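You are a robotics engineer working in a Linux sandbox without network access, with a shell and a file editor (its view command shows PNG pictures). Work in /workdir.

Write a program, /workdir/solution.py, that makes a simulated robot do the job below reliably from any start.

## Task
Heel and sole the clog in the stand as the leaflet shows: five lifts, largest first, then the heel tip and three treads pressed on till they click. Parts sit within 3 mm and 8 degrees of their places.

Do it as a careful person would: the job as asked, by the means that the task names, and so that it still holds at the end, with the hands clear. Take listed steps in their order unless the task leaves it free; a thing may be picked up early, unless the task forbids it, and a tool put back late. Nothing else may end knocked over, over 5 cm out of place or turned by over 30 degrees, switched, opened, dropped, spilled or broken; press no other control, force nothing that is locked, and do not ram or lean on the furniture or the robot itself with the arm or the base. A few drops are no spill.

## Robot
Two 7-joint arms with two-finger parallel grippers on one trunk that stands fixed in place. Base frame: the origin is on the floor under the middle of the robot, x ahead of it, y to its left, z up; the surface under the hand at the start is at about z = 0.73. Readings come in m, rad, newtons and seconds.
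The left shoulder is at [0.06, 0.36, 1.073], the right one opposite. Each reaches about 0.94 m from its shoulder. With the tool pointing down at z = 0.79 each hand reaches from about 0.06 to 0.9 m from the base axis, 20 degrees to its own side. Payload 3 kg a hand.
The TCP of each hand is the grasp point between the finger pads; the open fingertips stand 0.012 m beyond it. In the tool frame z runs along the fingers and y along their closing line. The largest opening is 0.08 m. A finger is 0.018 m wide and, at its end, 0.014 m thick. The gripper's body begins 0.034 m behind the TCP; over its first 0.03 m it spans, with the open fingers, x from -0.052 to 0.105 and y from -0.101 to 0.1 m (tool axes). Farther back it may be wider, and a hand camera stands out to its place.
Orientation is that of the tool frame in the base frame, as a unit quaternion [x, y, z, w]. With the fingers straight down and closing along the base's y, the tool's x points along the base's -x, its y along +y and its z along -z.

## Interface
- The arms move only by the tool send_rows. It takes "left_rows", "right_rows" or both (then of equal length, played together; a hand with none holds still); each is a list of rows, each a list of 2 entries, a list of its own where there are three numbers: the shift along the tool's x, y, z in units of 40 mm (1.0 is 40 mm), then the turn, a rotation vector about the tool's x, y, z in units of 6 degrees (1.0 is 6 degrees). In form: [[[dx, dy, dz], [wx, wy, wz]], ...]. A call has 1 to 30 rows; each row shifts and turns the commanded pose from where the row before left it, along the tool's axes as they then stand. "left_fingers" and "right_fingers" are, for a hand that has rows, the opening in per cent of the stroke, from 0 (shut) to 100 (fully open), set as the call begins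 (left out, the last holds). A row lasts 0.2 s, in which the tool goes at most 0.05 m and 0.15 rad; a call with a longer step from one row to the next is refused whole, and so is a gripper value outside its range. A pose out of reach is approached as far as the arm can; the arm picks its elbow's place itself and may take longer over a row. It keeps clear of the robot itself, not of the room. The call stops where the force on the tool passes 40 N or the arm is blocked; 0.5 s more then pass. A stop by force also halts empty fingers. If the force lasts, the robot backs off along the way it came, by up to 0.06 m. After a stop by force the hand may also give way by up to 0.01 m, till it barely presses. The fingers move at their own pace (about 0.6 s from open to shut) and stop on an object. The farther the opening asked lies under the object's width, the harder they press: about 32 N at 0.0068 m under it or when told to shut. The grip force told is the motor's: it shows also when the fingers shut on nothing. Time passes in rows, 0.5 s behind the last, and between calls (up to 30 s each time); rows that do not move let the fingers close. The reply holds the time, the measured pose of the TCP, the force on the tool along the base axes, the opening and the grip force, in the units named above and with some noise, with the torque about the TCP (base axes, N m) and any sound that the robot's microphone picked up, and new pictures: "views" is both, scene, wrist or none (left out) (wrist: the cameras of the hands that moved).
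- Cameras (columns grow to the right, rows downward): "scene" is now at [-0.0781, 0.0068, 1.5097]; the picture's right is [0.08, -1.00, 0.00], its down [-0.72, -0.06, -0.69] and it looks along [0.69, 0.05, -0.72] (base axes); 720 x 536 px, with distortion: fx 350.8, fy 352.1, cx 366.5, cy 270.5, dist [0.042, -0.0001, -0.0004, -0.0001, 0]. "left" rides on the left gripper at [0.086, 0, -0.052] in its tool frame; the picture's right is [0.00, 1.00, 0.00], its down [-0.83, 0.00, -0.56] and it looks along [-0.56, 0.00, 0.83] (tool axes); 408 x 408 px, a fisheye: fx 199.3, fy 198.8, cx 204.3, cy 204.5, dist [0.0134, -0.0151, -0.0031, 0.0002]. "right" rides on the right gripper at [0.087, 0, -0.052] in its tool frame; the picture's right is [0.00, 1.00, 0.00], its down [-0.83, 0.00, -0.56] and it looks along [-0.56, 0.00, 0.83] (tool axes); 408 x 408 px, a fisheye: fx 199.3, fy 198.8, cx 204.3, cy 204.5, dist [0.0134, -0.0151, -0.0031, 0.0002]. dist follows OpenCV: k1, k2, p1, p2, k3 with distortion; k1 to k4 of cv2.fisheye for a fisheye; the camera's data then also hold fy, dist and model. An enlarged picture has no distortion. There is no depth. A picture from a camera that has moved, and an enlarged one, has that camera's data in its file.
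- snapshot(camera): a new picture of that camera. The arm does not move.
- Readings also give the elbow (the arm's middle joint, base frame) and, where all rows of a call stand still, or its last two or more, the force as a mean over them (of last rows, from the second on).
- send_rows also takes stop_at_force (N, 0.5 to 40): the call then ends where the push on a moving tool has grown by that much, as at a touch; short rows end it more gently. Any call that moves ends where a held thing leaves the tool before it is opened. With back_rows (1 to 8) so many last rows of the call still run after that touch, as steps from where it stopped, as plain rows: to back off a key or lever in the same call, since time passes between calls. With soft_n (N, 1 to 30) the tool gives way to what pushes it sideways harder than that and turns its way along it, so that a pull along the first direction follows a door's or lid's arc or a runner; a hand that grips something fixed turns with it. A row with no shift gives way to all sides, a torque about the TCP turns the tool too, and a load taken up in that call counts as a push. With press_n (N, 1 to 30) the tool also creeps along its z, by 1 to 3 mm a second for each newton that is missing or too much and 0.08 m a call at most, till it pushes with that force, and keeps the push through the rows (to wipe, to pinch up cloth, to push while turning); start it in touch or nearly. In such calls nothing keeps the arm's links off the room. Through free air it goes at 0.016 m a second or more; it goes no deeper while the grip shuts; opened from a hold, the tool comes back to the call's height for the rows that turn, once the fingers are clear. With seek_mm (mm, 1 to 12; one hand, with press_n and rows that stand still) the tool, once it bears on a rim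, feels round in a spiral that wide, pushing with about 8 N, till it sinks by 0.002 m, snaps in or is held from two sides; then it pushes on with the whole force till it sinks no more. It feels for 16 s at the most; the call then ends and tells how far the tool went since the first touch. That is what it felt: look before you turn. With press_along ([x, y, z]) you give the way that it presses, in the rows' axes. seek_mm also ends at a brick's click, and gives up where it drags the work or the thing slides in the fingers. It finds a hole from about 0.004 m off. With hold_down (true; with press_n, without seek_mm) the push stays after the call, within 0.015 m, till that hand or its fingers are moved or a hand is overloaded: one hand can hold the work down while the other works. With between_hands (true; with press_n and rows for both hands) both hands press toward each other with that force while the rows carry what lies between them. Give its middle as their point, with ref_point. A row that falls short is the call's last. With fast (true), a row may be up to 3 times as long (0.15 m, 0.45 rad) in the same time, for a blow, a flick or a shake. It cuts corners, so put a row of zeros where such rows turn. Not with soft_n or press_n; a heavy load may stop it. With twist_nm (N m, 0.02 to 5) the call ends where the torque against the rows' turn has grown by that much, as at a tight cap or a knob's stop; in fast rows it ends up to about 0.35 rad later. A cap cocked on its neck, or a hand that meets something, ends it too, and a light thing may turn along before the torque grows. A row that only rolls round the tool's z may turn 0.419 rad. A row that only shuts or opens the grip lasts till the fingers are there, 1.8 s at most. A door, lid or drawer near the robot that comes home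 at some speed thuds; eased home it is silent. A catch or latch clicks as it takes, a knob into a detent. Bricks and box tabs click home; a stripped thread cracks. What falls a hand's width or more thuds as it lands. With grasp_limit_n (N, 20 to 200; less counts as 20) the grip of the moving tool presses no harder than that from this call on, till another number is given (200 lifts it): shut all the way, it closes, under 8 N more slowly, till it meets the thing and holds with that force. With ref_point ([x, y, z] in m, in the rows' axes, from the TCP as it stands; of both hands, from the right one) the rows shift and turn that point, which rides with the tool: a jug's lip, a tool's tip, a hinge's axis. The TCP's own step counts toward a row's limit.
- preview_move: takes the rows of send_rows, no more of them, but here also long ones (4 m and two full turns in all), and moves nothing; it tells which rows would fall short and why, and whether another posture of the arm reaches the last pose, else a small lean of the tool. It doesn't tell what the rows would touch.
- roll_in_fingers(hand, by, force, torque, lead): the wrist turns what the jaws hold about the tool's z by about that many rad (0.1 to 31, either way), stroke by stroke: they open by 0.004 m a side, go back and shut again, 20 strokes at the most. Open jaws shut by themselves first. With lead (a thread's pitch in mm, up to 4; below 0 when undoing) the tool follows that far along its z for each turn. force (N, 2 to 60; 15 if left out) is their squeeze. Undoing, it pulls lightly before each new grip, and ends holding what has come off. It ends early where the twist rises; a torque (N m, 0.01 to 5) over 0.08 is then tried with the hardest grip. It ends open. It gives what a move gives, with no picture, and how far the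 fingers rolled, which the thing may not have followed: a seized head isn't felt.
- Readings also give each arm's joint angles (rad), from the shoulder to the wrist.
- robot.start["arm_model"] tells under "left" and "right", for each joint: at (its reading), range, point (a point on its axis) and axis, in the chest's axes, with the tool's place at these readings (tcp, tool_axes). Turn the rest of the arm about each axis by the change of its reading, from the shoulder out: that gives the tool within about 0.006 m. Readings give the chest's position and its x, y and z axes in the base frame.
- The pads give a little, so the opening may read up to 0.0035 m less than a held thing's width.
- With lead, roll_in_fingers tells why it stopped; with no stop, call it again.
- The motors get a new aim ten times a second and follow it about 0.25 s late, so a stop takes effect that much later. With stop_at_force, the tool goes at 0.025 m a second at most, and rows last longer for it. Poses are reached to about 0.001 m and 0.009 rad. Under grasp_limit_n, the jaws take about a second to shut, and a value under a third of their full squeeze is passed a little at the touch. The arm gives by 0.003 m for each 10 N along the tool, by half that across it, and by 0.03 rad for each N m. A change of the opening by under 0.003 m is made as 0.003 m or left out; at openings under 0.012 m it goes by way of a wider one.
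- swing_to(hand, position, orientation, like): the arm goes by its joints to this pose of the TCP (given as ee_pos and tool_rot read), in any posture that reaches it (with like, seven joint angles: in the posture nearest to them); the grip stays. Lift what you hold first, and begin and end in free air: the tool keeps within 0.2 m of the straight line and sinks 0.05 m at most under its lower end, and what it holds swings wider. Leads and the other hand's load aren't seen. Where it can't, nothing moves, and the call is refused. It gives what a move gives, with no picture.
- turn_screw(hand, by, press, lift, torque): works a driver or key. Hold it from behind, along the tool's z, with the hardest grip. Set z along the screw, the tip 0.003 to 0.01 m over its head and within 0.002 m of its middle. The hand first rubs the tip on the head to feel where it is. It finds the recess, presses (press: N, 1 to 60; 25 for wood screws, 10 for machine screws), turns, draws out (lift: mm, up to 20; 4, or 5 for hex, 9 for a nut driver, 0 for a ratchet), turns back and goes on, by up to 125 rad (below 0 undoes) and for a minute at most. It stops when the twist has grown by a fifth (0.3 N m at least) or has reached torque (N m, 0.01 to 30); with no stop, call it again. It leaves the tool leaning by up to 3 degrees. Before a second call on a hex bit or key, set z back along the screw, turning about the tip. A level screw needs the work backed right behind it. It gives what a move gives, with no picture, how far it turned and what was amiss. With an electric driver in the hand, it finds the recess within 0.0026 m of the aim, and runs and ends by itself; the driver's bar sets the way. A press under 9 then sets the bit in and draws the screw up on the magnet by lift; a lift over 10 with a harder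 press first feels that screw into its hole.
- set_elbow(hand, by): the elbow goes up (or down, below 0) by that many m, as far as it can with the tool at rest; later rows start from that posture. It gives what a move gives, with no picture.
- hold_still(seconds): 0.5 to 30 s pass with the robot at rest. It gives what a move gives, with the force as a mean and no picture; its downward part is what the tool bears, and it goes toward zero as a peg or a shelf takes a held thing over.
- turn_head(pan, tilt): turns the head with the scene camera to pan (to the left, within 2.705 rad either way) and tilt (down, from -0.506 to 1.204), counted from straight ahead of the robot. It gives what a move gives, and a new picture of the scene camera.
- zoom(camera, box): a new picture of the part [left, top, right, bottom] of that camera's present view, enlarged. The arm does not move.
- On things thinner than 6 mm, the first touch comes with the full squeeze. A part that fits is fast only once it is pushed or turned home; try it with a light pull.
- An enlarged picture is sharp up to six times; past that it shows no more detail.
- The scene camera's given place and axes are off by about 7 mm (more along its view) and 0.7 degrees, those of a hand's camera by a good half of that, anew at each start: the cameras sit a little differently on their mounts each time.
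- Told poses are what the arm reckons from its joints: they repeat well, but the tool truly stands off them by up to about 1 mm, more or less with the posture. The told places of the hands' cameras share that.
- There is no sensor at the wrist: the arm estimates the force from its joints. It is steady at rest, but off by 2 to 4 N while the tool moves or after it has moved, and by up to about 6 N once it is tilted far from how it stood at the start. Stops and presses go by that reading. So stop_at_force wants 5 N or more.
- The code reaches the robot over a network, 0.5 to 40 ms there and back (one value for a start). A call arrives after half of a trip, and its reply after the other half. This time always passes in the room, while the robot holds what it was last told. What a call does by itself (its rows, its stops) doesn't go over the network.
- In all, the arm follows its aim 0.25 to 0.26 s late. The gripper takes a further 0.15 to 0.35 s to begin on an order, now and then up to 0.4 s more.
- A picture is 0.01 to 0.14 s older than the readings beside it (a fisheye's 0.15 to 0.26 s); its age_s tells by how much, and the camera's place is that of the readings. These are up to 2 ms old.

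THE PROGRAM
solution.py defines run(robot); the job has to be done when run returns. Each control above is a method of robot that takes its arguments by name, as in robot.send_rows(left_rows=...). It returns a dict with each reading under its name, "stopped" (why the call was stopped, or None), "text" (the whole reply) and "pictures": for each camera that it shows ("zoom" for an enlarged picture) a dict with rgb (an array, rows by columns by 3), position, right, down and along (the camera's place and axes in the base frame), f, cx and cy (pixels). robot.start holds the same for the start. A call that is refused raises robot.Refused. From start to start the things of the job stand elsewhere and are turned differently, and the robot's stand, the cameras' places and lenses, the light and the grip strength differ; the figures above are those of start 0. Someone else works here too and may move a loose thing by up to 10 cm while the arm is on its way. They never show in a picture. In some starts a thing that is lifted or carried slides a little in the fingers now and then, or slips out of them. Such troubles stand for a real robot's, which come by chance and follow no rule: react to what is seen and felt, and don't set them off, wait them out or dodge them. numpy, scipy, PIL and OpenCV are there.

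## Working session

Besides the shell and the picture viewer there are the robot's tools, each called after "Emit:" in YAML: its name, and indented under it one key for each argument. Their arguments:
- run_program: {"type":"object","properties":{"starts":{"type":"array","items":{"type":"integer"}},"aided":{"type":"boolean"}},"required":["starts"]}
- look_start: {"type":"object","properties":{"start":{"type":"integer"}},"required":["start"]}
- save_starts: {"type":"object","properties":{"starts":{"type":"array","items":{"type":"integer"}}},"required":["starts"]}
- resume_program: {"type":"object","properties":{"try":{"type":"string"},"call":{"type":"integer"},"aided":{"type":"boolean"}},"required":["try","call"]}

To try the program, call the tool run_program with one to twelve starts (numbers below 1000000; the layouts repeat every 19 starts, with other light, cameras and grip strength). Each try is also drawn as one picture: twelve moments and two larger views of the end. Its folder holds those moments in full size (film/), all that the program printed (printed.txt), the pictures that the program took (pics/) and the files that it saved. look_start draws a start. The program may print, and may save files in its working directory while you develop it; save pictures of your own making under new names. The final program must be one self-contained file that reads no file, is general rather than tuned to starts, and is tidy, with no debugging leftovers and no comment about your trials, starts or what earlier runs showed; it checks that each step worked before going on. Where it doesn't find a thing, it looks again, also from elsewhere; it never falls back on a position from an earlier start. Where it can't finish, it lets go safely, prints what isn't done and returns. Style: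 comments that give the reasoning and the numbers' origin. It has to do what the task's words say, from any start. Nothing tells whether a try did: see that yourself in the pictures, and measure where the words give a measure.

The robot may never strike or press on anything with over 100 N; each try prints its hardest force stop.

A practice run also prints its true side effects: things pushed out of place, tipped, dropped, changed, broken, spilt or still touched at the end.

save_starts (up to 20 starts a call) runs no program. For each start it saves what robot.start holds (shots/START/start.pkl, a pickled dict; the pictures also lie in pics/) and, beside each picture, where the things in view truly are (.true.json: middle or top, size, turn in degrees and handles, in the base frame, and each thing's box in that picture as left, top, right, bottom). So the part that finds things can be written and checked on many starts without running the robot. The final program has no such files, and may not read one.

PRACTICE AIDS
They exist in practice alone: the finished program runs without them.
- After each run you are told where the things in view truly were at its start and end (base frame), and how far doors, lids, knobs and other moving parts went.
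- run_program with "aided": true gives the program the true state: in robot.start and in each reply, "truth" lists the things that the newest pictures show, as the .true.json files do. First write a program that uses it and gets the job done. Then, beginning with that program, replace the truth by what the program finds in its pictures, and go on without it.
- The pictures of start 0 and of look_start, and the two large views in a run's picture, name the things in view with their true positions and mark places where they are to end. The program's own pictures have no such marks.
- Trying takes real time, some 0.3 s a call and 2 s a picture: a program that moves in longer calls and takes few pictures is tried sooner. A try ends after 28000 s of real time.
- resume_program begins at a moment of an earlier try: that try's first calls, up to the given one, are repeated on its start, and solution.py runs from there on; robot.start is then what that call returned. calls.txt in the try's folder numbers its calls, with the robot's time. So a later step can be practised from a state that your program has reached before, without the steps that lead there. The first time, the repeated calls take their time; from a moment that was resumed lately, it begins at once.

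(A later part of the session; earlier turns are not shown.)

```bash
cd /workdir; cat src/a_geometry.py src/b_shapes.py
```

```text
"""Heel and sole a clog: five lifts over the two heel pins, then heel tip and treads pressed home.

Lengths are in mm and angles in degrees; metres appear only in the calls to the robot.

The holes clear the pins by 0.4 mm, while a hand camera is mounted several mm off. So each hand
camera is first calibrated against its own finger pads and the clog. Every thing is then located
by fitting the contour of its measured shape to the edges in a picture, and a held part and its
place on the clog are measured by the same camera just before they are joined.
"""
import copy
import functools
import itertools

import cv2
import numpy as np
from numpy.lib.stride_tricks import sliding_window_view
from scipy.linalg import eigvalsh
from scipy.optimize import linear_sum_assignment
from scipy.spatial import ConvexHull
from scipy.spatial.transform import Rotation

UP = np.array([0.0, 0.0, 1.0])
inverse = np.linalg.inv


class Trouble(Exception):
    """A step did not work."""


class NotFound(Trouble):
    """A thing did not turn up in any search, so there is no use in trying again."""


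# ---------------------------------------------------------------------------------------------
# Poses (4 x 4 matrices) and convex solids
# ---------------------------------------------------------------------------------------------

def pose(x=0.0, y=0.0, z=0.0, about_x=0.0, about_y=0.0, yaw=0.0):
    """A shift and a turn; the three angles are a rotation vector."""
    matrix = np.eye(4)
    matrix[:3, :3] = cv2.Rodrigues(np.radians([about_x, about_y, yaw], dtype=float))[0]
    matrix[:3, 3] = x, y, z
    return matrix


def difference(start, end):
    """The six numbers for which start @ pose(*numbers) is end."""
    step = inverse(start) @ end
    return np.r_[step[:3, 3], Rotation.from_matrix(step[:3, :3]).as_rotvec(degrees=True)]


def apart(first, second):
    """Distance and angle between two poses."""
    step = difference(first, second)
    return np.linalg.norm(step[:3]), np.linalg.norm(step[3:])


def apply(matrix, points):
    return np.asarray(points, float) @ matrix[:3, :3].T + matrix[:3, 3]


def unit(vectors):
    return vectors / (np.linalg.norm(vectors, axis=-1, keepdims=True) + 1e-12)


def wrap(angle):
    return (angle + 180.0) % 360.0 - 180.0


def yaw_of(matrix):
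    """Heading of a pose, taken from its y axis, which a leaning hand keeps level."""
    forward = np.cross(matrix[:3, 1], UP) * np.sign(matrix[2, 2])
    return np.degrees(np.arctan2(forward[1], forward[0]))


def tilt_of(matrix):
    return np.degrees(np.arccos(min(1.0, abs(matrix[2, 2]))))


def is_steep(matrix):
    """Whether a part stands on its edge, or a grip holds it that way. Other grips lean by 50 at most."""
    return tilt_of(matrix) > 52


def at_height(matrix, z):
    return pose(z=z - matrix[2, 3]) @ matrix


def hand_down(x, y, z, yaw, lean=0.0):
    """A tool pose with the fingers down and the camera toward yaw; lean lifts the camera."""
    return pose(x, y, z, yaw=yaw) @ pose(about_x=180) @ pose(about_y=lean)


def box(xs, ys, zs):
    return np.array(list(itertools.product(xs, ys, zs)), float)


class Solid:
    """The convex hull of some points."""

    def __init__(self, corners):
        hull = ConvexHull(corners)
        self.corners = hull.points[hull.vertices]
        self.planes = np.unique(hull.equations.round(4), axis=0)

    def hides(self, eye, points, margin):
        """Which points lie in or behind the solid, grown by margin, as seen from eye."""
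        at_eye = self.planes[:, :3] @ eye + self.planes[:, 3] - margin
        at_end = points @ self.planes[:, :3].T + self.planes[:, 3] - margin
        fall = at_eye - at_end
        crossing = at_eye / np.where(abs(fall) < 1e-9, 1e-9, fall)
        enter = np.where(fall > -1e-9, crossing, 0.0).max(axis=1)
        leave = np.where(fall > -1e-9, 1.0, crossing).min(axis=1)
        return np.maximum(enter, 0.0) < np.minimum(leave, 1.0)

    def top(self, where, places):
        """Height of the solid, set at where, over some places (x, y); 0 beside it."""
        planes = self.planes @ inverse(where)
        rising = np.where(abs(planes[:, 2]) < 1e-4, 1e-4, planes[:, 2])
        heights = -(places @ planes[:, :2].T + planes[:, 3]) / rising
        top = heights[:, rising > 0].min(axis=1)
        return np.where(top >= heights[:, rising < 0].max(axis=1), top, 0.0)


def hidden(eye, points, blockers):
    """Which points are hidden from eye by any of the blockers: (solid, its pose, margin)."""
    result = np.zeros(len(points), bool)
    for solid, where, margin in blockers:
        back = inverse(where)
        result |= solid.hides(apply(back, eye), apply(back, points), margin)
    return result


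# ---------------------------------------------------------------------------------------------
# The kit and the hand, as measured in enlarged pictures. A shape's contour(eye) gives points
# and tangents, in the shape's own frame, along which an eye sees edges.
# ---------------------------------------------------------------------------------------------

TABLE_Z = 730.0                     # given, roughly; the height of the clog then corrects it
MAT_THICK = 6.0
THICK = 10.0                        # of every part
SEAT_Z, SOLE_Z = 40.0, 90.0         # heel seat and forepart over the mat
PIN_TOP, STUD_TOP = 96.0, 95.0
PINS_X = (-96.0, -78.0)             # the clog's x runs from its middle toward the toe
HEEL_X = -89.0                      # centre of the round back of every lift
STUDS = ((28.0, 13.0), (62.0, 17.0), (96.0, 8.0))       # x and half spacing of each pair
RIB_HALF, RIB_FOOT = 1.7, 9.1       # half the width of a tread's ribs, and where they begin
HOLE_RADIUS, PIN_RADIUS, PIN_END_RADIUS = 2.87, 2.46, 1.29

FINGER_TIP = 12.0                   # given: the fingertips stand this far beyond the TCP
PALM = 34.0                         # given: the gripper's body begins this far behind it
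STROKE = 80.0


def circle(centre, radius, degrees):
    """Points and tangents of a level arc."""
    out = np.c_[np.cos(np.radians(degrees)), np.sin(np.radians(degrees)), np.zeros(len(degrees))]
    return np.asarray(centre) + radius * out, np.cross(UP, out)


def segment(start, end, count):
    start, end = np.asarray(start, float), np.asarray(end, float)
    return np.linspace(start, end, count), np.tile(unit(end - start), (count, 1))


def join(pieces):
    return tuple(np.concatenate(column) for column in zip(*pieces))


def rounded_outline(arcs, spacing=1.6):
    """Points and tangents round a chain of arcs (x, y, radius, from, to) joined by straights."""
    curves = []
    for x, y, radius, start, end in arcs:
        count = max(2, int(np.radians(end - start) * radius / spacing) + 1)
        curves.append(circle((x, y, 0), radius, np.linspace(start, end, count)))
    pieces = []
    for curve, following in zip(curves, curves[1:] + curves[:1]):
        start, end = curve[0][-1], following[0][0]
        points, tangents = segment(start, end, int(np.linalg.norm(end - start) / spacing) + 1)
        pieces += [curve, (points[1:-1], tangents[1:-1])]
    return join(pieces)


def grazing_normal(points, tangents, eye):
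    """The outward surface normal at which the line of sight just grazes an edge."""
    normal = unit(np.cross(tangents, eye - points))
    return normal * np.sign(np.sum(normal * np.cross(tangents, UP), axis=1))[:, None]


class Part:
    """A flat part. Its frame lies on its underside, with x toward the toe once it is mounted."""

    def __init__(self, name, arcs, height, bevel, seat, grips, soft, sockets, ribs=()):
        self.name, self.height, self.bevel, self.soft = name, height, bevel, soft
        self.is_lift = name.endswith("lift")    # its sockets go right through, and have play
        self.sockets = sockets                  # x and y of each
        self.ribs = ribs                        # x and half length of the ribs on its top
        self.seat = seat                        # its pose on the clog
        self.grips = grips                      # (x of the TCP, yaw of the hand) for mounting it
        self.rim, self.tangents = rounded_outline(arcs)
        self.outward = np.cross(self.tangents, UP)
        self.middle = (self.rim.min(axis=0) + self.rim.max(axis=0)) / 2
        moments = cv2.moments(self.rim[:, :2].astype(np.float32))
        self.centroid = np.array([moments["m10"] / moments["m00"], 0.0, 0.0])
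        self.radius = np.linalg.norm(self.rim, axis=1).max()
        self.plane_z = height
        self.squash = np.eye(4)
        self.solid = Solid(np.r_[self.rim[::2], self.rim[::2] + height * UP])

    def squeezed(self, along, by):
        """The part as it is when the jaws shorten it along some direction."""
        part, shrink = copy.copy(self), np.eye(4)
        shrink[:3, :3] -= np.outer(along, along) * by / np.ptp(self.rim @ along)
        part.squash = pose(*self.middle) @ shrink @ pose(*-self.middle)
        return part

    def facing(self, eye):
        return np.sum((eye - self.rim) * self.outward, axis=1) > 0

    def silhouette(self, eye, margin=0.0):
        """It runs along the far end of the sides that face the eye, and the near end of the others."""
        core = self.rim - self.bevel * self.outward
        core[:, 2] = np.where(self.facing(eye) != (eye[2] < 0), self.bevel, self.height - self.bevel)
        return core + (self.bevel + margin) * grazing_normal(core, self.tangents, eye)

    def contour(self, eye, enlarged=False):
        below, facing = eye[2] < 0, self.facing(eye)
        pieces = [(self.silhouette(eye), self.tangents)]
        # Upright edges show where the sides turn away from the eye.
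        for index in np.flatnonzero(facing != np.roll(facing, 1)):
            sight = unit((eye - self.rim[index]) * [1, 1, 0])
            side = np.cross(sight, UP)
            side *= np.sign(side @ self.outward[index])
            foot = self.rim[np.argmax(self.rim @ side)] if abs(side @ self.outward[index]) > 0.9 \
                else self.rim[index]
            slant = np.linalg.norm((eye - foot)[:2]) / np.linalg.norm(eye - foot)
            if slant > 0.4:
                pieces.append(segment(foot + 2.5 * UP, foot + (self.height - 2.5) * UP, 4))
        for x, y in self.sockets if below or self.is_lift else ():
            pieces.append(circle((x, y, 0 if below else self.height), HOLE_RADIUS, np.arange(0, 360, 30)))
        for (x, half), side in itertools.product(self.ribs if enlarged and not below else (), (-1, 1)):
            edge = x + side * RIB_HALF
            # Seen at a slant, the near flank of a rib is a dark line with two edges.
            flank = side * unit(eye - [edge, 0, THICK])[0] > 0.55
            for z in (THICK, RIB_FOOT) if flank else (THICK,):
                pieces.append(segment((edge, 3 - half, z), (edge, half - 3, z), 9 if flank else 4))
            pieces.append(segment((x - 0.7, side * half, THICK - 0.2), (x + 0.7, side * half, THICK - 0.2), 2))
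        points, tangents = join(pieces)
        return apply(self.squash, points), tangents


def heel_part(name, layer):
    """Lifts and tip are D-shaped, share their flat front and lose 2 mm of radius per layer."""
    radius, front, bevel = 28.95 - 2 * layer, 25.9, 0.6
    arcs = [(0, 0, radius, 90, 270), (front - bevel, bevel - radius, bevel, 270, 360),
            (front - bevel, radius - bevel, bevel, 0, 90)]
    # Across, the 18 mm pads just lie on the straight sides; lengthwise they take both ends.
    grips = [(8.0, 0), (8.0, 180), ((front - radius) / 2, 90), ((front - radius) / 2, 270)]
    seat = pose(HEEL_X, 0, SEAT_Z + layer * THICK)
    return Part(name, arcs, 9.95, bevel, seat, grips, soft=layer == 5, sockets=[(x - HEEL_X, 0) for x in PINS_X])


def tread(name, studs, rear_width, front_width, yaws, soft=True):
    """Treads are trapezoids, 30 mm long, with round corners and their sockets half way along."""
    corner = 3.0
    slope = np.arctan2(rear_width - front_width, 60.0)
    inner_x = 15.0 - corner
    middle = (rear_width + front_width) / 4 - corner / np.cos(slope)
    rear, front, angle = middle + inner_x * np.tan(slope), middle - inner_x * np.tan(slope), np.degrees(slope)
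    arcs = [(inner_x, front, corner, 0, 90 - angle), (-inner_x, rear, corner, 90 - angle, 180),
            (-inner_x, -rear, corner, 180, 270 + angle), (inner_x, -front, corner, 270 + angle, 360)]
    ribs = [(at, (rear_width + front_width) / 4 - at * np.tan(slope) - 4) for at in np.linspace(-10, 10, 4)]
    x, y = studs
    return Part(name, arcs, 9.5, 0.85, pose(x, 0, SOLE_Z), [(0.0, yaw) for yaw in yaws], soft, [(0, -y), (0, y)], ribs)


HEEL_PARTS = [heel_part(name, layer) for layer, name in enumerate(
    ["largest lift", "large lift", "medium lift", "small lift", "smallest lift", "heel tip"])]
# The leaflet puts the treads on in one step. The two that taper strongly are held by their
# parallel ends, so they go first, while there is still room for a finger between them.
TREADS = [tread("toe plate", STUDS[2], 49.9, 28.0, (90, 270), soft=False),
          tread("ball tread", STUDS[0], 46.0, 58.1, (90, 270)),
          tread("front tread", STUDS[1], 58.0, 52.0, (0, 180))]
PARTS = HEEL_PARTS + TREADS
TURN_OVER = pose(z=THICK, about_x=180)  # leaves a part's outline where it was


class Clog:
    """The clog as it lies in its stand. Its frame is on the mat, under its middle."""

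    # x, half width and height of the upturned face; a 2 mm chamfer runs along its sides.
    STATIONS = np.array([
        (-120, 6.7, 40), (-112.3, 18.8, 40), (-102, 26, 40), (-88, 29.1, 40), (-61, 28.1, 40),
        (-45.2, 27.1, 45.8), (-27.2, 28.1, 61.7), (-3, 33.4, 86.1), (11.8, 36.1, 90),
        (44.3, 39, 90), (74.1, 36.3, 90), (97.7, 28.2, 90), (112, 18, 90), (120, 6.1, 90)], float)
    plane_z = (SEAT_Z + SOLE_Z) / 2
    radius = 125.0

    def __init__(self):
        corners = np.r_[self.STATIONS * [1, -1, 1], self.STATIONS[::-1]]
        pieces = []
        for start, end in zip(corners, np.roll(corners, -1, axis=0)):
            count = max(3, int(np.linalg.norm(end - start) / 3.5))
            points, tangents = segment(start, end, count + 2)
            pieces.append((points[1:-1], tangents[1:-1]))
        self.rim, self.tangents = join(pieces)
        self.shoulder = self.rim + 2.0 * (np.sign(self.rim) * [0, 1, 0] - UP)
        self.outward = unit(np.cross(self.tangents, UP))
        self.posts = [(x, 0.0, SEAT_Z, PIN_TOP) for x in PINS_X]
        self.posts += [(x, side * y, SOLE_Z, STUD_TOP) for x, y in STUDS for side in (-1, 1)]
        self.pins = [Solid(box((x - 2.5, x + 2.5), (y - 2.5, y + 2.5), (foot, top))) for x, y, foot, top in self.posts]
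        self.body = [self.slab(self.STATIONS[first:last]) for first, last in ((0, 5), (4, 7), (6, 9), (8, 14))]
        # The stand: foot plate, heel rest with its stops, toe rest with its stops; then the strap.
        self.stand = [Solid(box(xs, (-half, half), zs)) for xs, half, zs in (
            ((-135, 135), 45, (0, 10)), ((-122, -73), 35, (0, 35)), ((-128, -121), 15, (0, 38)),
            ((84, 120), 36, (0, 68)), ((84, 93), 39, (0, 76)), ((120, 127), 15, (0, 88)), ((14, 76), 42, (30, 74)))]

    @staticmethod
    def slab(stations):
        top = np.r_[stations, stations * [1, -1, 1]]
        return Solid(np.r_[top, top - 18 * UP])

    def contour(self, eye, enlarged=False):
        # The sides that face the eye end among straps and stops, so only the others are used.
        far = np.sum(unit(eye - self.rim) * self.outward, axis=1) < 0.03
        normal = grazing_normal(self.rim, self.tangents, eye)
        outer = np.sum((self.shoulder - self.rim) * normal, axis=1) > 0
        pieces = [(np.where(outer[:, None], self.shoulder, self.rim)[far], self.tangents[far])]
        for x, y, foot, top in self.posts:
            pieces.append(circle((x, y, top), PIN_END_RADIUS, np.arange(0, 360, 45)))
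            side = PIN_RADIUS * unit(np.cross(eye - [x, y, 0], UP))
            count = 14 if foot == SEAT_Z else 2
            for flank in (side, -side):
                pieces.append(segment(flank + [x, y, foot + 1], flank + [x, y, top - 2.5], count))
        points, tangents = join(pieces)
        seen = ~hidden(eye, points, [(solid, np.eye(4), -0.7) for solid in self.body[2:]])
        return points[seen], tangents[seen]


class FinishedClog:
    """The sample that stands on the mat: the same clog, right way up."""

    plane_z, radius = 55.0, 125.0

    def __init__(self, clog):
        def footbed(face):
            x, y, z = face.T
            return np.c_[x, y + 2 * np.sign(y), SOLE_Z + THICK - z + np.interp(x, (-55, -10, 110), (15.7, 22, 24))]

        off_strap = abs(clog.rim[:, 0] - 45) > 33
        self.rim, self.tangents = footbed(clog.rim[off_strap]), clog.tangents[off_strap] * [1, 1, -1]
        arch = np.array([(42, 0), (42, 45), (30, 72), (14, 83), (0, 86)])     # the strap, at its rear
        self.body = [Solid([(x, side * y, z * share) for x, share in ((13, 1), (77, 0.82))
                            for y, z in arch for side in (-1, 1)])]
        for stations in (clog.STATIONS[:7], clog.STATIONS[6:9], clog.STATIONS[10:]):
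            top = footbed(np.r_[stations, stations * [1, -1, 1]])
            self.body.append(Solid(np.r_[top, top * [1, 1, 0]]))

    def contour(self, eye, enlarged=False):
        far = np.sum(unit(eye - self.rim) * np.cross(self.tangents, UP), axis=1) < 0.2
        far &= ~hidden(eye, self.rim, [(self.body[0], np.eye(4), -3)])
        return self.rim[far], self.tangents[far]


class Mat:
    """The work mat. Its frame is in the middle of its top, with x across it."""

    half = np.array([130.0, 360.0])

    def __init__(self):
        corners = np.array([(1, -1, 0), (1, 1, 0), (-1, 1, 0), (-1, -1, 0)]) * np.r_[self.half, 0]
        self.rim, self.tangents = join([segment(start, end, int(np.linalg.norm(end - start) / 8))
                                        for start, end in zip(corners, np.roll(corners, -1, axis=0))])

    def contour(self, eye, enlarged=False):
        facing = np.sum((eye - self.rim) * np.cross(self.tangents, UP), axis=1) > 0
        return self.rim - MAT_THICK * np.outer(facing, UP), self.tangents

    def beyond(self, where, points):
        """How far points lie outside the mat; below 0 on it."""
        return (abs(apply(inverse(where), points)[:, :2]) - self.half).max(axis=1)


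CLOG, MAT = Clog(), Mat()
SAMPLE = FinishedClog(CLOG)


def pad_edges(opening):
    """Straight edges of the black pads and their white backing, in the tool frame."""
    edges = [((7, 1.5, 11.42), (7, 7.5, 11.42)), ((-9, 1.5, -5.12), (-9, 6.5, -5.12)),
             ((9, 9.4, 8), (9, 9.4, -4)), ((9, 14.35, 8), (9, 14.35, -4)),
             ((7, 8.5, -5.12), (-7, 8.5, -5.12))]
    shift = np.array([0, opening / 2, 0])
    return join([segment((start + shift) * [1, side, 1], (end + shift) * [1, side, 1], 6)
                 for start, end in edges for side in (-1, 1)])


PAD = Solid(box((-9, 9), (0, 14.5), (-5.5, FINGER_TIP)))
FINGER = Solid(np.r_[box((-9, 9), (8, 16), (-5,)), box((-11, 11), (14, 27), (-22, -PALM))])
HAND_BODY = Solid(box((-20, 20), (-101, 101), (-PALM, -100)))


def filled(xs, ys, zs, spacing):
    """Points all through a box."""
    return box(*(np.linspace(*ends, int(np.ptp(ends) / step) + 2) for ends, step in zip((xs, ys, zs), spacing)))


FINGER_POINTS = np.r_[filled((-9, 9), (0, 14.5), (FINGER_TIP, -5), (3, 3, 10)),
                      filled((-11, 11), (5, 27), (-14, -PALM), (4, 4, 12))]
HAND_POINTS = np.r_[filled((-19, 19), (-101, 101), (-PALM, -50), (7, 7, 25)),       # the gripper's body
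                    filled((-26, 26), (-103, 103), (-75, -130), (14, 9, 30)),       # widening to the wrist
                    filled((-53, -28), (-17, 17), (-44, -84), (7, 7, 25)),          # a box on its back
                    filled((72, 108), (-14, 14), (-48, -80), (7, 7, 25)),           # the camera
                    filled((28, 72), (-8, 8), (-68, -90), (7, 9, 25)),              # and its bracket
                    filled((-48, 48), (-48, 48), (-105, -260), (16, 16, 50))]       # the wrist


def hand_blockers(tool, opening):
    """What hides things from the hand's own camera."""
    jaws = [tool @ pose(yaw=yaw) @ pose(y=opening / 2) for yaw in (0, 180)]
    return [(solid, jaw, 0.8) for jaw in jaws for solid in (PAD, FINGER)] + [(HAND_BODY, tool, 1.0)]
```

```bash
cd /workdir; cat src/c_vision.py
```

```text
# ---------------------------------------------------------------------------------------------
# Pictures, and fitting shapes to them
# ---------------------------------------------------------------------------------------------

HELD = (3, 3, 3, 3, 3, 6)           # how far a held part may be off a guess: x, y, z and three turns
REACHES = (3.0, 2.0, 1.2, 0.8)      # how far from a contour edges are sought, in each step of a fit


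def camera_pose(picture):
    matrix = np.eye(4)
    axes = np.array([picture["right"], picture["down"], picture["along"]], float).T
    matrix[:3, :3] = Rotation.from_matrix(axes).as_matrix()
    matrix[:3, 3] = 1000 * np.asarray(picture["position"], float)
    return matrix


def project(lens, camera, points):
    """Pixels of points, for a pinhole, radially distorting or fisheye lens."""
    local = apply(inverse(camera), points)
    sideways = np.hypot(local[:, 0], local[:, 1]) + 1e-9
    if lens.get("model") == "fisheye":
        angle = np.minimum(np.arctan2(sideways, local[:, 2]), 1.5)
        radius = angle * np.polyval(np.r_[lens["dist"][::-1], 1], angle ** 2)
    else:
        radius = np.minimum(sideways / np.maximum(local[:, 2], 1e-3), 5.0)
        if lens.get("model") == "radial":
            radius = radius * (1 + lens["dist"][0] * radius ** 2)
    focal = [lens["f"], lens.get("fy", lens["f"])]
    return local[:, :2] * (radius / sideways)[:, None] * focal + [lens["cx"], lens["cy"]]


def sample(image, pixels):
    return cv2.remap(image, pixels.astype(np.float32), None, cv2.INTER_LINEAR,
                     borderMode=cv2.BORDER_REPLICATE)


def plane_grid(frame, xs, ys, z=0.0):
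    """Points of a level grid in a frame, indexed [x, y]."""
    grid = np.stack(np.meshgrid(xs, ys, [z], indexing="ij"), axis=-1)[:, :, 0]
    return apply(frame, grid.reshape(-1, 3))


class View:
    """A picture and where it was taken from. A hand's view follows that hand's calibration."""

    def __init__(self, picture, arm=None):
        self.lens, self.arm, self.told = picture, arm, camera_pose(picture)
        self.enlarged = picture.get("model") not in ("fisheye", "radial")
        self.blockers = []
        if arm:
            # The camera's axes are told ten times finer than the tool's quaternion.
            self.tool = self.told @ inverse(arm.told_mount)
            self.tool[:3, 3] = arm.tool[:3, 3]
            self.opening = arm.opening
            self.blockers = hand_blockers(self.tool, arm.opening)
        self.rgb = np.asarray(picture["rgb"], np.float32) / 255
        self.size = np.array(self.rgb.shape[1::-1])
        self.develop(self.rgb)

    def develop(self, rgb):
        self.lab = cv2.GaussianBlur(cv2.cvtColor(rgb, cv2.COLOR_RGB2Lab), (0, 0), 0.8)
        # Most of any picture is plain, so its median gradient is its grain.
        self.grain = max(0.15, np.median(np.linalg.norm(self.lab[2:] - self.lab[:-2], axis=2)) / 2)

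    def brightened(self):
        """The view with its shadows lifted. Black parts then show in them, but edges are less true."""
        view = copy.copy(self)
        view.develop(np.minimum(1, self.rgb + 0.2 * (1 - np.exp(-self.rgb / 0.08))))
        return view

    @property
    def camera(self):
        return self.tool @ self.arm.mount if self.arm else self.told

    @property
    def eye(self):
        return self.camera[:3, 3]

    def project(self, points):
        return project(self.lens, self.camera, points)

    def scale(self, point):
        """Pixels per mm at a point."""
        sight = point - self.eye
        ends = self.project(np.array([point, point + unit(np.cross(self.camera[:3, 1], sight))]))
        return max(0.05, np.linalg.norm(ends[1] - ends[0]))

    def sees(self, points, blockers=None):
        """Which points are in the picture and, if blockers are given, not hidden."""
        pixels = self.project(points)
        seen = np.all((pixels > 3) & (pixels < self.size - 4), axis=1)
        if self.lens.get("model") == "fisheye":             # its corners are black
            seen &= np.linalg.norm(pixels - self.size / 2, axis=1) < 0.51 * self.size[0]
        if blockers is not None:
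            seen[seen] = ~hidden(self.eye, points[seen], self.blockers + list(blockers))
        return seen


class Edges:
    """The picture's edges next to a predicted contour: one search across each of its points."""

    def __init__(self, view, points, tangents, frame, reach):
        self.view, self.points = view, points
        placed = apply(frame, points)
        at = view.project(placed)
        along = unit(view.project(placed + 0.1 * tangents @ frame[:3, :3].T) - at)
        self.normals = along[:, ::-1] * [1, -1]
        self.scale = view.scale(placed.mean(axis=0))
        span = max(3, int(round(reach * self.scale)))
        steps = np.arange(-span - 1, span + 2)
        lines = at[:, None] + steps[:, None] * self.normals[:, None]
        profile = np.mean([sample(view.lab, lines + aside * along[:, None]) for aside in (-1, 0, 1)], axis=0)
        slope = np.linalg.norm(profile[:, 2:] - profile[:, :-2], axis=2) / 2
        before, here, after = slope[:, :-2], slope[:, 1:-1], slope[:, 2:]
        merit = here * ((here > before) & (here >= after)) * np.exp(-(steps[2:-2] / span) ** 2)
        best = (np.arange(len(points)), merit.argmax(axis=1))
        bend = np.minimum(before[best] - 2 * here[best] + after[best], -1e-6)
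        offset = steps[2:-2][best[1]] + np.clip((before[best] - after[best]) / (2 * bend), -0.5, 0.5)
        self.found = at + offset[:, None] * self.normals
        self.weights = np.clip(merit[best] / view.grain / 3 - 0.5, 0, 1)
        # The shapes are known to about 0.15 mm, an edge is found to about 0.4 px.
        self.sigma = np.hypot(0.15 * self.scale, 0.4)
        self.tolerance = max(1.5, span / 3 / self.sigma)

    def misses(self, frame, camera):
        """How far the contour lies from the edges, in standard deviations."""
        at = project(self.view.lens, camera, apply(frame, self.points))
        return np.sum((at - self.found) * self.normals, axis=1) / self.sigma

    def hits(self, frame):
        """How well each point of the contour lies on an edge, 0 to 1."""
        return self.weights / (1 + (self.misses(frame, self.view.camera) / 2) ** 4)


def contour_edges(view, shape, where, reach, blockers):
    """Edges for the visible contour of a shape, or None if next to nothing of it shows."""
    points, tangents = shape.contour(apply(inverse(where), view.eye), view.scale(where[:3, 3]) > 3)
    seen = view.sees(apply(where, points), blockers)
    return Edges(view, points[seen], tangents[seen], where, reach) if seen.sum() >= 15 else None


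def adjust(misses, matches, sigmas, drift):
    """One robust Gauss-Newton step. The unknowns have already drifted from their prior values."""
    weights = np.concatenate([edges.weights for edges in matches])
    tolerance = np.concatenate([np.full(len(edges.weights), edges.tolerance) for edges in matches])
    start = misses(np.zeros(len(sigmas)))
    jacobian = np.array([(misses(step) - start) / 0.01 for step in 0.01 * np.eye(len(sigmas))]).T
    stiffness = 1 / np.square(sigmas)
    step = np.zeros(len(sigmas))
    for _ in range(8):
        # Neighbouring points err alike, so each counts as a third of a measurement.
        trust = weights / 3 / (1 + ((start + jacobian @ step) / tolerance) ** 2)
        step = -np.linalg.solve(jacobian.T @ (jacobian * trust[:, None]) + np.diag(stiffness),
                                jacobian.T @ (trust * start) + stiffness * drift)
    return step


def score_of(fitted):
    return fitted[1]


def agreement(matches, where):
    """The share of the visible contour that lies on an edge of the picture."""
    return float(np.mean(np.concatenate([edges.hits(where) for edges in matches])))


def agreement_all_round(matches, where):
    """Half of this goes by the direction that agrees least, for two parallel lines are no part."""
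    least = [eigvalsh(edges.normals.T @ (edges.normals * edges.hits(where)[:, None]),
                      edges.normals.T @ edges.normals + 0.01 * np.eye(2))[0] for edges in matches]
    return (agreement(matches, where) + float(np.mean(least))) / 2


def fit(shape, guess, views, sigmas, blockers=(), reaches=REACHES, judge=agreement):
    """Refine a pose against the views. Returns the pose and its agreement, 0 to 1."""
    where = guess
    for reach in reaches:
        matches = [edges for view in views if (edges := contour_edges(view, shape, where, reach, blockers))]
        if not matches:
            return guess, 0.0

        def misses(step):
            moved = where @ pose(*step)
            return np.concatenate([edges.misses(moved, edges.view.camera) for edges in matches])

        where = where @ pose(*adjust(misses, matches, sigmas, difference(guess, where)))
    return where, judge(matches, where)


def contrast(part, where, views, blockers):
    """The share of a part's border whose colour outside differs from that of the part's face."""
    differs = []
    for view in views:
        eye = apply(inverse(where), view.eye)
        level = np.clip(0.5 + unit(eye)[2], 0, 1)           # seen edge on, its side stands in for the face
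        inside = apply(where, part.rim - 2.5 * part.outward + level * part.height * UP)
        outside = apply(where, part.silhouette(eye, 2.5))
        seen = view.sees(inside, blockers) & view.sees(outside, blockers)
        if seen.sum() >= 15:
            # Lightness counts half, as shadows change it.
            inner, outer = (sample(view.lab, view.project(points[seen])[None])[0] * [0.5, 1, 1]
                            for points in (inside, outside))
            step = np.minimum(*(np.linalg.norm(outer - face, axis=1) for face in (inner, np.median(inner, axis=0))))
            differs.append(np.clip(step / 2.5 - 1, 0, 1))   # 2.5 is a difference that is just seen
    return float(np.mean(np.concatenate(differs))) if differs else 0.0


def sockets_show(part, where, view):
    """Whether the upturned face of a part has its sockets. They are under half as light as the face."""
    height = THICK if where[2, 2] > 0 else 0
    shades = []
    for x, y in part.sockets:
        rings = [circle((x, y - np.copysign(aside, y), height), 1.8, np.arange(0, 360, 30))[0] for aside in (0, 6.5)]
        shades.append([np.median(sample(view.lab, view.project(apply(where, ring))[None])[0, :, 0]) for ring in rings])
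    return all(socket < 0.75 * face for socket, face in shades)


def fit_part(part, guess, views, sigmas, blockers, reaches=REACHES):
    """Like fit, for a part that may not be there at all, or not that way up."""
    close, steep = views[0].enlarged, is_steep(guess)
    judge = agreement_all_round if close or steep else agreement
    where, score = fit(part, guess, views, sigmas, blockers, reaches, judge)
    if not close:                               # from afar, the grain of wood can pass for a contour
        score *= contrast(part, where, views, blockers)
    elif not (part.is_lift or steep) and sockets_show(part, where, views[0]) != (where[2, 2] < 0):
        score /= 2
    # The rest of an outline that is partly hidden may be the mat's edge or a clog's.
    top = apply(where, part.rim + (part.height if where[2, 2] > 0 else 0) * UP)
    veiled = np.mean([hidden(view.eye, top, blockers) for view in views])
    return where, score * (1 - 0.7 * veiled)


DIRECTIONS = 18


def edge_maps(view, frame, half, step, z, blockers):
    """For each direction, how well an edge runs that way on a plane seen in the view."""
    axis = np.arange(-half, half + 1) * step
    points = plane_grid(frame, axis, axis, z)
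    shape = (len(axis), len(axis))
    shrink = max(1.0, step * view.scale(frame[:3, 3]))
    source = view.lab if shrink < 1.5 else cv2.GaussianBlur(view.lab, (0, 0), 0.45 * shrink)
    flat = sample(source, view.project(points).reshape(*shape, 2))
    dx, dy = (cv2.Sobel(flat, -1, *order, scale=1 / 8) for order in ((0, 1), (1, 0)))
    xx, yy, xy = (dx * dx).sum(axis=2), (dy * dy).sum(axis=2), (dx * dy).sum(axis=2)
    unseen = ~view.sees(points, blockers).reshape(shape)
    floor = 1.0 + 2 * np.median(np.sqrt(xx + yy))
    maps = []
    for angle in np.arange(DIRECTIONS) * np.pi / DIRECTIONS:
        c, s = np.cos(angle), np.sin(angle)
        along = np.sqrt(abs(c * c * xx + 2 * c * s * xy + s * s * yy))
        across = np.sqrt(abs(s * s * xx - 2 * c * s * xy + c * c * yy))
        response = np.clip((across - along) / (across + floor), 0, 1).astype(np.float32)
        response = cv2.dilate(response, np.ones((3, 3), np.uint8))
        response[unseen] = 0.3                  # what is hidden speaks neither for nor against
        maps.append((255 * response).astype(np.uint8))
    return np.array(maps)


def spins(*yaws):
    """Turns about z, for a range of angles."""
    return [pose(yaw=yaw) for yaw in range(*yaws)]


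def search(views, shapes, frame, radius, turns, step, blockers=()):
    """Slide the shapes' contours over the plane of frame, within radius of its origin.

    Returns the best (score, shape, pose) of each shape and turn, best first."""
    shifts = int(np.ceil(radius / step))
    margin = int((max(shape.radius for shape in shapes) + 25) / step)
    plane_z = shapes[0].plane_z
    eyes = [apply(inverse(frame), view.eye) for view in views]
    windows = [sliding_window_view(edge_maps(view, frame, shifts + margin, step, plane_z, blockers),
                                   (2 * shifts + 1,) * 2, axis=(1, 2)) for view in views]

    def on_plane(eye, points):
        return (eye + (points - eye) * ((eye[2] - plane_z) / (eye[2] - points[:, 2]))[:, None])[:, :2]

    def slide(shape, turn, eye, window):
        points, tangents = shape.contour(apply(inverse(turn), eye))
        flat = on_plane(eye, apply(turn, points))
        heading = on_plane(eye, apply(turn, points + 0.1 * tangents)) - flat
        direction = np.round(np.arctan2(heading[:, 1], heading[:, 0]) / np.pi * DIRECTIONS).astype(int)
        cells = np.clip(np.round(flat / step).astype(int) + margin, 0, 2 * margin)
        return window[direction % DIRECTIONS, cells[:, 0], cells[:, 1]].sum(axis=0, dtype=np.uint32) / 255 / len(points)

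    results = []
    for shape, turn in itertools.product(shapes, turns):
        scores = sum(slide(shape, turn, eye, window) for eye, window in zip(eyes, windows)) / len(views)
        best = np.array(np.unravel_index(scores.argmax(), scores.shape))
        results.append((scores.max(), shape, frame @ pose(*(best - shifts) * step) @ turn))
    return sorted(results, key=lambda result: -result[0])


def fit_held(part, view, grip, widely=True):
    """How a part sits in the fingers now. Returns the tool's pose in its frame and the agreement."""
    guess = view.tool @ inverse(grip)

    def between_pads(where):
        rim = apply(inverse(view.tool) @ where, part.rim + part.height / 2 * UP)
        sides = rim[abs(rim[:, 0]) < 9, 1]
        return np.array([sides.min(), sides.max()]) if len(sides) else np.zeros(2)

    def attempt(where, reaches):
        # Only its size in the picture tells how far off it is, so the squeeze must be right.
        for stage in (reaches, (1.2, 0.8), (0.8, 0.8)):
            # The pads give by 0.8 mm; what more the opening lacks, rubber has given.
            lack = np.clip(np.ptp(between_pads(where)) - view.opening - 0.8, 0, 3.5 * part.soft)
            along = unit((inverse(where) @ view.tool)[:3, 1] * [1, 1, 0])
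            where, score = fit(part.squeezed(along, lack), where, [view], HELD, reaches=stage)
        score *= abs(between_pads(where) - np.array([-0.5, 0.5]) * view.opening).max() < 3
        # Of two fits that are about as good, the one nearer to how it sat before is the likelier.
        return score - np.dot(apart(guess, where), (0.006, 0.003)), where, score

    def starts():
        yield guess
        # It may have turned as the jaws shut, slid down, or swung about their closing line.
        for swing, sunk in itertools.product((0, 8, -8, 16, -16, 26, -26, 38, -38) if widely else (), (0, 4)):
            frame = view.tool @ pose(z=6 + sunk, about_y=swing) @ pose(z=-6) @ inverse(grip)
            yield search([view], [part], frame, 14, spins(-48, 49, 3), 1.0)[0][2]

    fits = []
    for start in starts():
        # A wide search for edges can take a strong one nearby for a faint one that is right.
        fits += [attempt(start, reaches) for reaches in ((1.0, 0.8), (3.0, 2.0, 1.2))]
        _, where, score = max(fits, key=lambda result: result[0])
        if score > 0.85:
            break
    return inverse(where) @ view.tool, score


def calibrate(arm, views, clog, blockers):
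    """Fit a hand camera's mount, and the clog with it, to views taken with open fingers.

    The pads tie the camera to the tool; the clog, seen from several sides, shows its tilt.
    Returns the clog's pose and its agreement."""
    sigmas = np.array([5, 5, 8, 0.7, 0.7, 0.7, 20, 20, 5, 0.15, 0.15, 5])
    guess = clog
    for reach in (8, 5, 3, 2, 1.2, 1.2):
        pads = [Edges(view, *pad_edges(view.opening), view.tool, min(reach, 1.5))
                for view in views if view.sees(apply(view.tool, pad_edges(view.opening)[0])).all()]
        rims = [edges for view in views if (edges := contour_edges(view, CLOG, clog, reach, blockers))]
        if not rims:
            return guess, 0.0

        def misses(step):
            mount, moved = arm.mount @ pose(*step[:6]), clog @ pose(*step[6:])
            return np.concatenate([edges.misses(edges.view.tool, edges.view.tool @ mount) for edges in pads]
                                  + [edges.misses(moved, edges.view.tool @ mount) for edges in rims])

        step = adjust(misses, pads + rims, sigmas,
                      np.r_[difference(arm.told_mount, arm.mount), difference(guess, clog)])
        arm.mount, clog = arm.mount @ pose(*step[:6]), clog @ pose(*step[6:])
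    return clog, agreement(rims, clog)


def find_pads(arm, views):
    """A first correction of a hand camera's mount: the shift that puts the pads on their edges."""
    points, tangents = pad_edges(views[0].opening)
    shifts = plane_grid(np.eye(4), *[np.arange(-12, 12.1, 0.75)] * 2)
    best = (-1.0, None)
    slopes = np.mean([np.square([cv2.Sobel(view.lab[:, :, 0], -1, *order) for order in ((1, 0), (0, 1))])
                      for view in views], axis=0) ** 0.25
    for depth in np.arange(-21, 21.1, 1.5):
        offsets = (shifts + depth * UP) @ arm.told_mount[:3, :3].T
        at = project(views[0].lens, arm.told_mount, (points - offsets[:, None]).reshape(-1, 3))
        at = at.reshape(len(offsets), -1, 2)
        level = abs(tangents[:, 1])             # edges along y run level in the picture
        contrast = level * (sample(slopes[1], at) - sample(slopes[0], at) / 2) + (1 - level) * sample(slopes[0], at)
        scores = contrast.mean(axis=1)
        if scores.max() > best[0]:
            best = (scores.max(), offsets[scores.argmax()])
    arm.mount = pose(*best[1]) @ arm.told_mount
```

```bash
cd /workdir; cat src/d_arm.py
```

```text
# ---------------------------------------------------------------------------------------------
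# The arms
# ---------------------------------------------------------------------------------------------

ROW_MM, ROW_DEGREES, ROWS_PER_CALL = 40.0, 6.0, 30      # units and limit of send_rows
FAST = 40.0                                             # mm a row in free air; 50 are allowed
STILL = [[0.0, 0.0, 0.0], [0.0, 0.0, 0.0]]
LOWER_HALF = unit(box(*[np.linspace(-2.5, 2.5, 11)] * 2, (-1,)))        # of a ball


class Arm:
    """One arm with its hand camera. It keeps track of the pose that it has been commanded to."""

    def __init__(self, robot, side):
        self.robot, self.side = robot, side
        self.outward = 1 if side == "left" else -1
        self.reading = robot.start
        self.lens = robot.start["pictures"][side]
        self.aim = self.tool
        self.clicked = False                    # set when a click is heard while this arm moves
        self.told_mount = inverse(self.tool) @ camera_pose(self.lens)
        self.mount = self.told_mount
        shoulder = np.add(robot.start["chest position"], robot.start["arm_model"][side]["point"][0])
        self.shoulder = 1000 * shoulder

    @property
    def tool(self):
        matrix = np.eye(4)
        matrix[:3, :3] = Rotation.from_quat(self.reading[self.side + "_tool_rot"]).as_matrix()
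        matrix[:3, 3] = 1000 * np.array(self.reading[self.side + "_ee_pos"])
        return matrix

    @property
    def opening(self):
        return 1000 * self.reading[self.side + "_grip_width"]

    @property
    def joints(self):
        return list(self.reading[self.side + "_joint angles"])

    def wrist(self, tool):
        """Where the last joint but one is: 207 mm up the tool and 88 mm toward the shoulder."""
        along = tool[:3, 2]
        offset = self.shoulder - (tool[:3, 3] - 207 * along)
        return tool[:3, 3] - 207 * along + 88 * unit(offset - (offset @ along) * along)

    def stretch(self, tool):
        return np.linalg.norm(self.wrist(tool) - self.shoulder)

    def forearm(self, tool):
        """Points on the underside of the forearm, with the elbow up. It bulges on its inner side."""
        wrist, span = self.wrist(tool), self.stretch(tool)
        # Upper arm and forearm are 327 and 393 mm long; the forearm is cranked by 12 degrees.
        dip = 12 + np.degrees(np.arccos(min(1.0, (span ** 2 + 393 ** 2 - 327 ** 2) / (2 * span * 393))))
        ahead = apply(pose(0, 0, 0, *dip * unit(np.cross(UP, wrist - self.shoulder))), (wrist - self.shoulder) / span)
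        aside = self.outward * unit(np.cross(tool[:3, 2], ahead))
        return np.concatenate([wrist - back * ahead + out * aside + radius * LOWER_HALF for back, out, radius in (
            (0, -10, 55), (0, 30, 55), (0, 70, 55), (70, 80, 38), (130, 75, 38), (210, 15, 65), (290, 0, 62))])

    def twist(self, tool):
        """The last joint's angle, counted from the middle of its range of 164 degrees each way."""
        bearing = np.degrees(np.arctan2(*(tool[:3, 3] - self.shoulder)[1::-1]))
        return wrap(self.outward * (yaw_of(tool) - 180 - bearing) + 45)

    def reaches(self, tool):
        # preview_move puts the limit at a stretch of 720 mm.
        return self.stretch(tool) < 718 and abs(self.twist(tool)) < 150

    def rows_through(self, poses, step, turn):
        rows, here = [], self.aim
        for there in poses:
            shift, spin = np.split(difference(here, there), 2)
            count = int(np.ceil(max(np.linalg.norm(shift) / step, np.linalg.norm(spin) / turn, 1e-6)))
            for done in range(count):
                axes = pose(0, 0, 0, *spin * done / count)[:3, :3]
                rows.append([(shift @ axes / count / ROW_MM).tolist(), (spin / count / ROW_DEGREES).tolist()])
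            here = there
        return rows

    def previews_well(self, goal):
        """Whether the robot itself finds a pose in reach."""
        reply = self.robot.preview_move(**{self.side + "_rows": self.rows_through([goal], 1000, 120)})
        return "fall short" not in reply["text"]

    def send(self, rows, opening=None, **options):
        if opening is not None:
            options[self.side + "_fingers"] = float(np.clip(100 * opening / STROKE, 0, 100))
        self.reading = self.robot.send_rows(**{self.side + "_rows": rows}, **options)
        self.clicked |= "snap" in str(self.reading.get("heard"))
        return self.reading

    def move(self, *poses, step=FAST, **options):
        """Go through the poses and come to rest. False if a force or a lost load stopped the arm."""
        for _ in range(3):
            # Pictures are up to 0.26 s old, and the tool creeps for a second after its last row.
            rows = self.rows_through(poses, step, 7.5) + [STILL] * 4
            for first in range(0, len(rows), ROWS_PER_CALL):
                if self.send(rows[first:first + ROWS_PER_CALL], **options)["stopped"]:
                    self.aim = self.tool
                    return False
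            distance, angle = apart(poses[-1], self.tool)
            if distance < 4.0 and angle < 2.0:
                # Friction leaves the tool a little off its aim; leaning the reckoned aim toward
                # the reading keeps it from drifting without copying that noise.
                self.aim = poses[-1] @ pose(*0.25 * difference(poses[-1], self.tool))
                return True
            self.aim, poses = self.tool, poses[-1:]
        raise Trouble(f"the {self.side} arm falls short of its goal")

    def swing(self, goal, like):
        """Go to a pose by the joints, in the posture nearest to like. False if the arm was stopped."""
        try:
            self.reading = self.robot.swing_to(
                hand=self.side, position=(goal[:3, 3] / 1000).tolist(),
                orientation=Rotation.from_matrix(goal[:3, :3]).as_quat().tolist(), like=like)
        except self.robot.Refused:
            return False
        self.aim = self.tool
        return not self.reading["stopped"]

    def feel(self, goal, step):
        """Move by short rows until something is touched. True if nothing was."""
        # The force reading is off by up to 4 N in motion.
        return self.move(goal, step=step, stop_at_force=8.0)

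    def press(self, force, **options):
        """Push straight down for a while."""
        down = -self.tool[2, :3]
        self.send([STILL] * 10, press_n=force, press_along=down.tolist(), **options)
        self.aim = self.tool

    def press_till_click(self):
        # Push fits take up to 30 N.
        for force in (20, 30):
            if not self.clicked:
                self.press(force)

    def settle(self, target):
        """Work off what friction has left between the tool and the target."""
        for _ in range(3):
            error = difference(self.tool, target)
            if np.linalg.norm(error[:3]) < 0.4 and np.linalg.norm(error[3:]) < 0.5:
                break
            self.move(self.aim @ pose(*0.8 * error))

    def grip(self, opening):
        self.send([STILL] * 6, opening)

    def shut_yielding(self):
        """Shut the fingers, giving way to what they meet; 5 N is just over the reading's error."""
        self.send([STILL] * 10, 0, soft_n=5)
        self.aim = self.tool

    def look(self):
        return View(self.robot.snapshot(camera=self.side)["pictures"][self.side], self)

    def look_at(self, points, margin=8.0):
        """An enlarged view of the points and margin mm round them."""
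        camera = self.tool @ self.mount
        pixels = project(self.lens, camera, points)
        size = self.lens["rgb"].shape[0]
        margin *= self.lens["f"] / np.linalg.norm(np.mean(points, axis=0) - camera[:3, 3])
        # Under a sixth of the picture shows no more detail; over two thirds it is too skewed.
        side = int(np.clip(np.ptp(pixels, axis=0).max() + 2 * margin, size / 6, size / 1.5))
        corner = np.clip((pixels.min(axis=0) + pixels.max(axis=0) - side) / 2, 0, size - side)
        left, top = corner.astype(int).tolist()
        reply = self.robot.zoom(camera=self.side, box=[left, top, left + side, top + side])
        return View(reply["pictures"]["zoom"], self)

    def turning_path(self, start, end):
        """Poses from start to end that take the last joint the way round that its range allows."""
        swing = self.outward * (self.twist(end) - self.twist(start))
        swing += wrap(yaw_of(end) - yaw_of(start) - swing)
        rest = difference(pose(yaw=swing) @ start, end)[3:]
        count = int(max(abs(swing) / 20, apart(start, end)[0] / 80)) + 1
        poses = []
        for share in np.arange(1, count + 1) / count:
            between = pose(yaw=share * swing) @ start @ pose(0, 0, 0, *share * rest)
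            between[:3, 3] = (1 - share) * start[:3, 3] + share * end[:3, 3]
            poses.append(between)
        return poses
```

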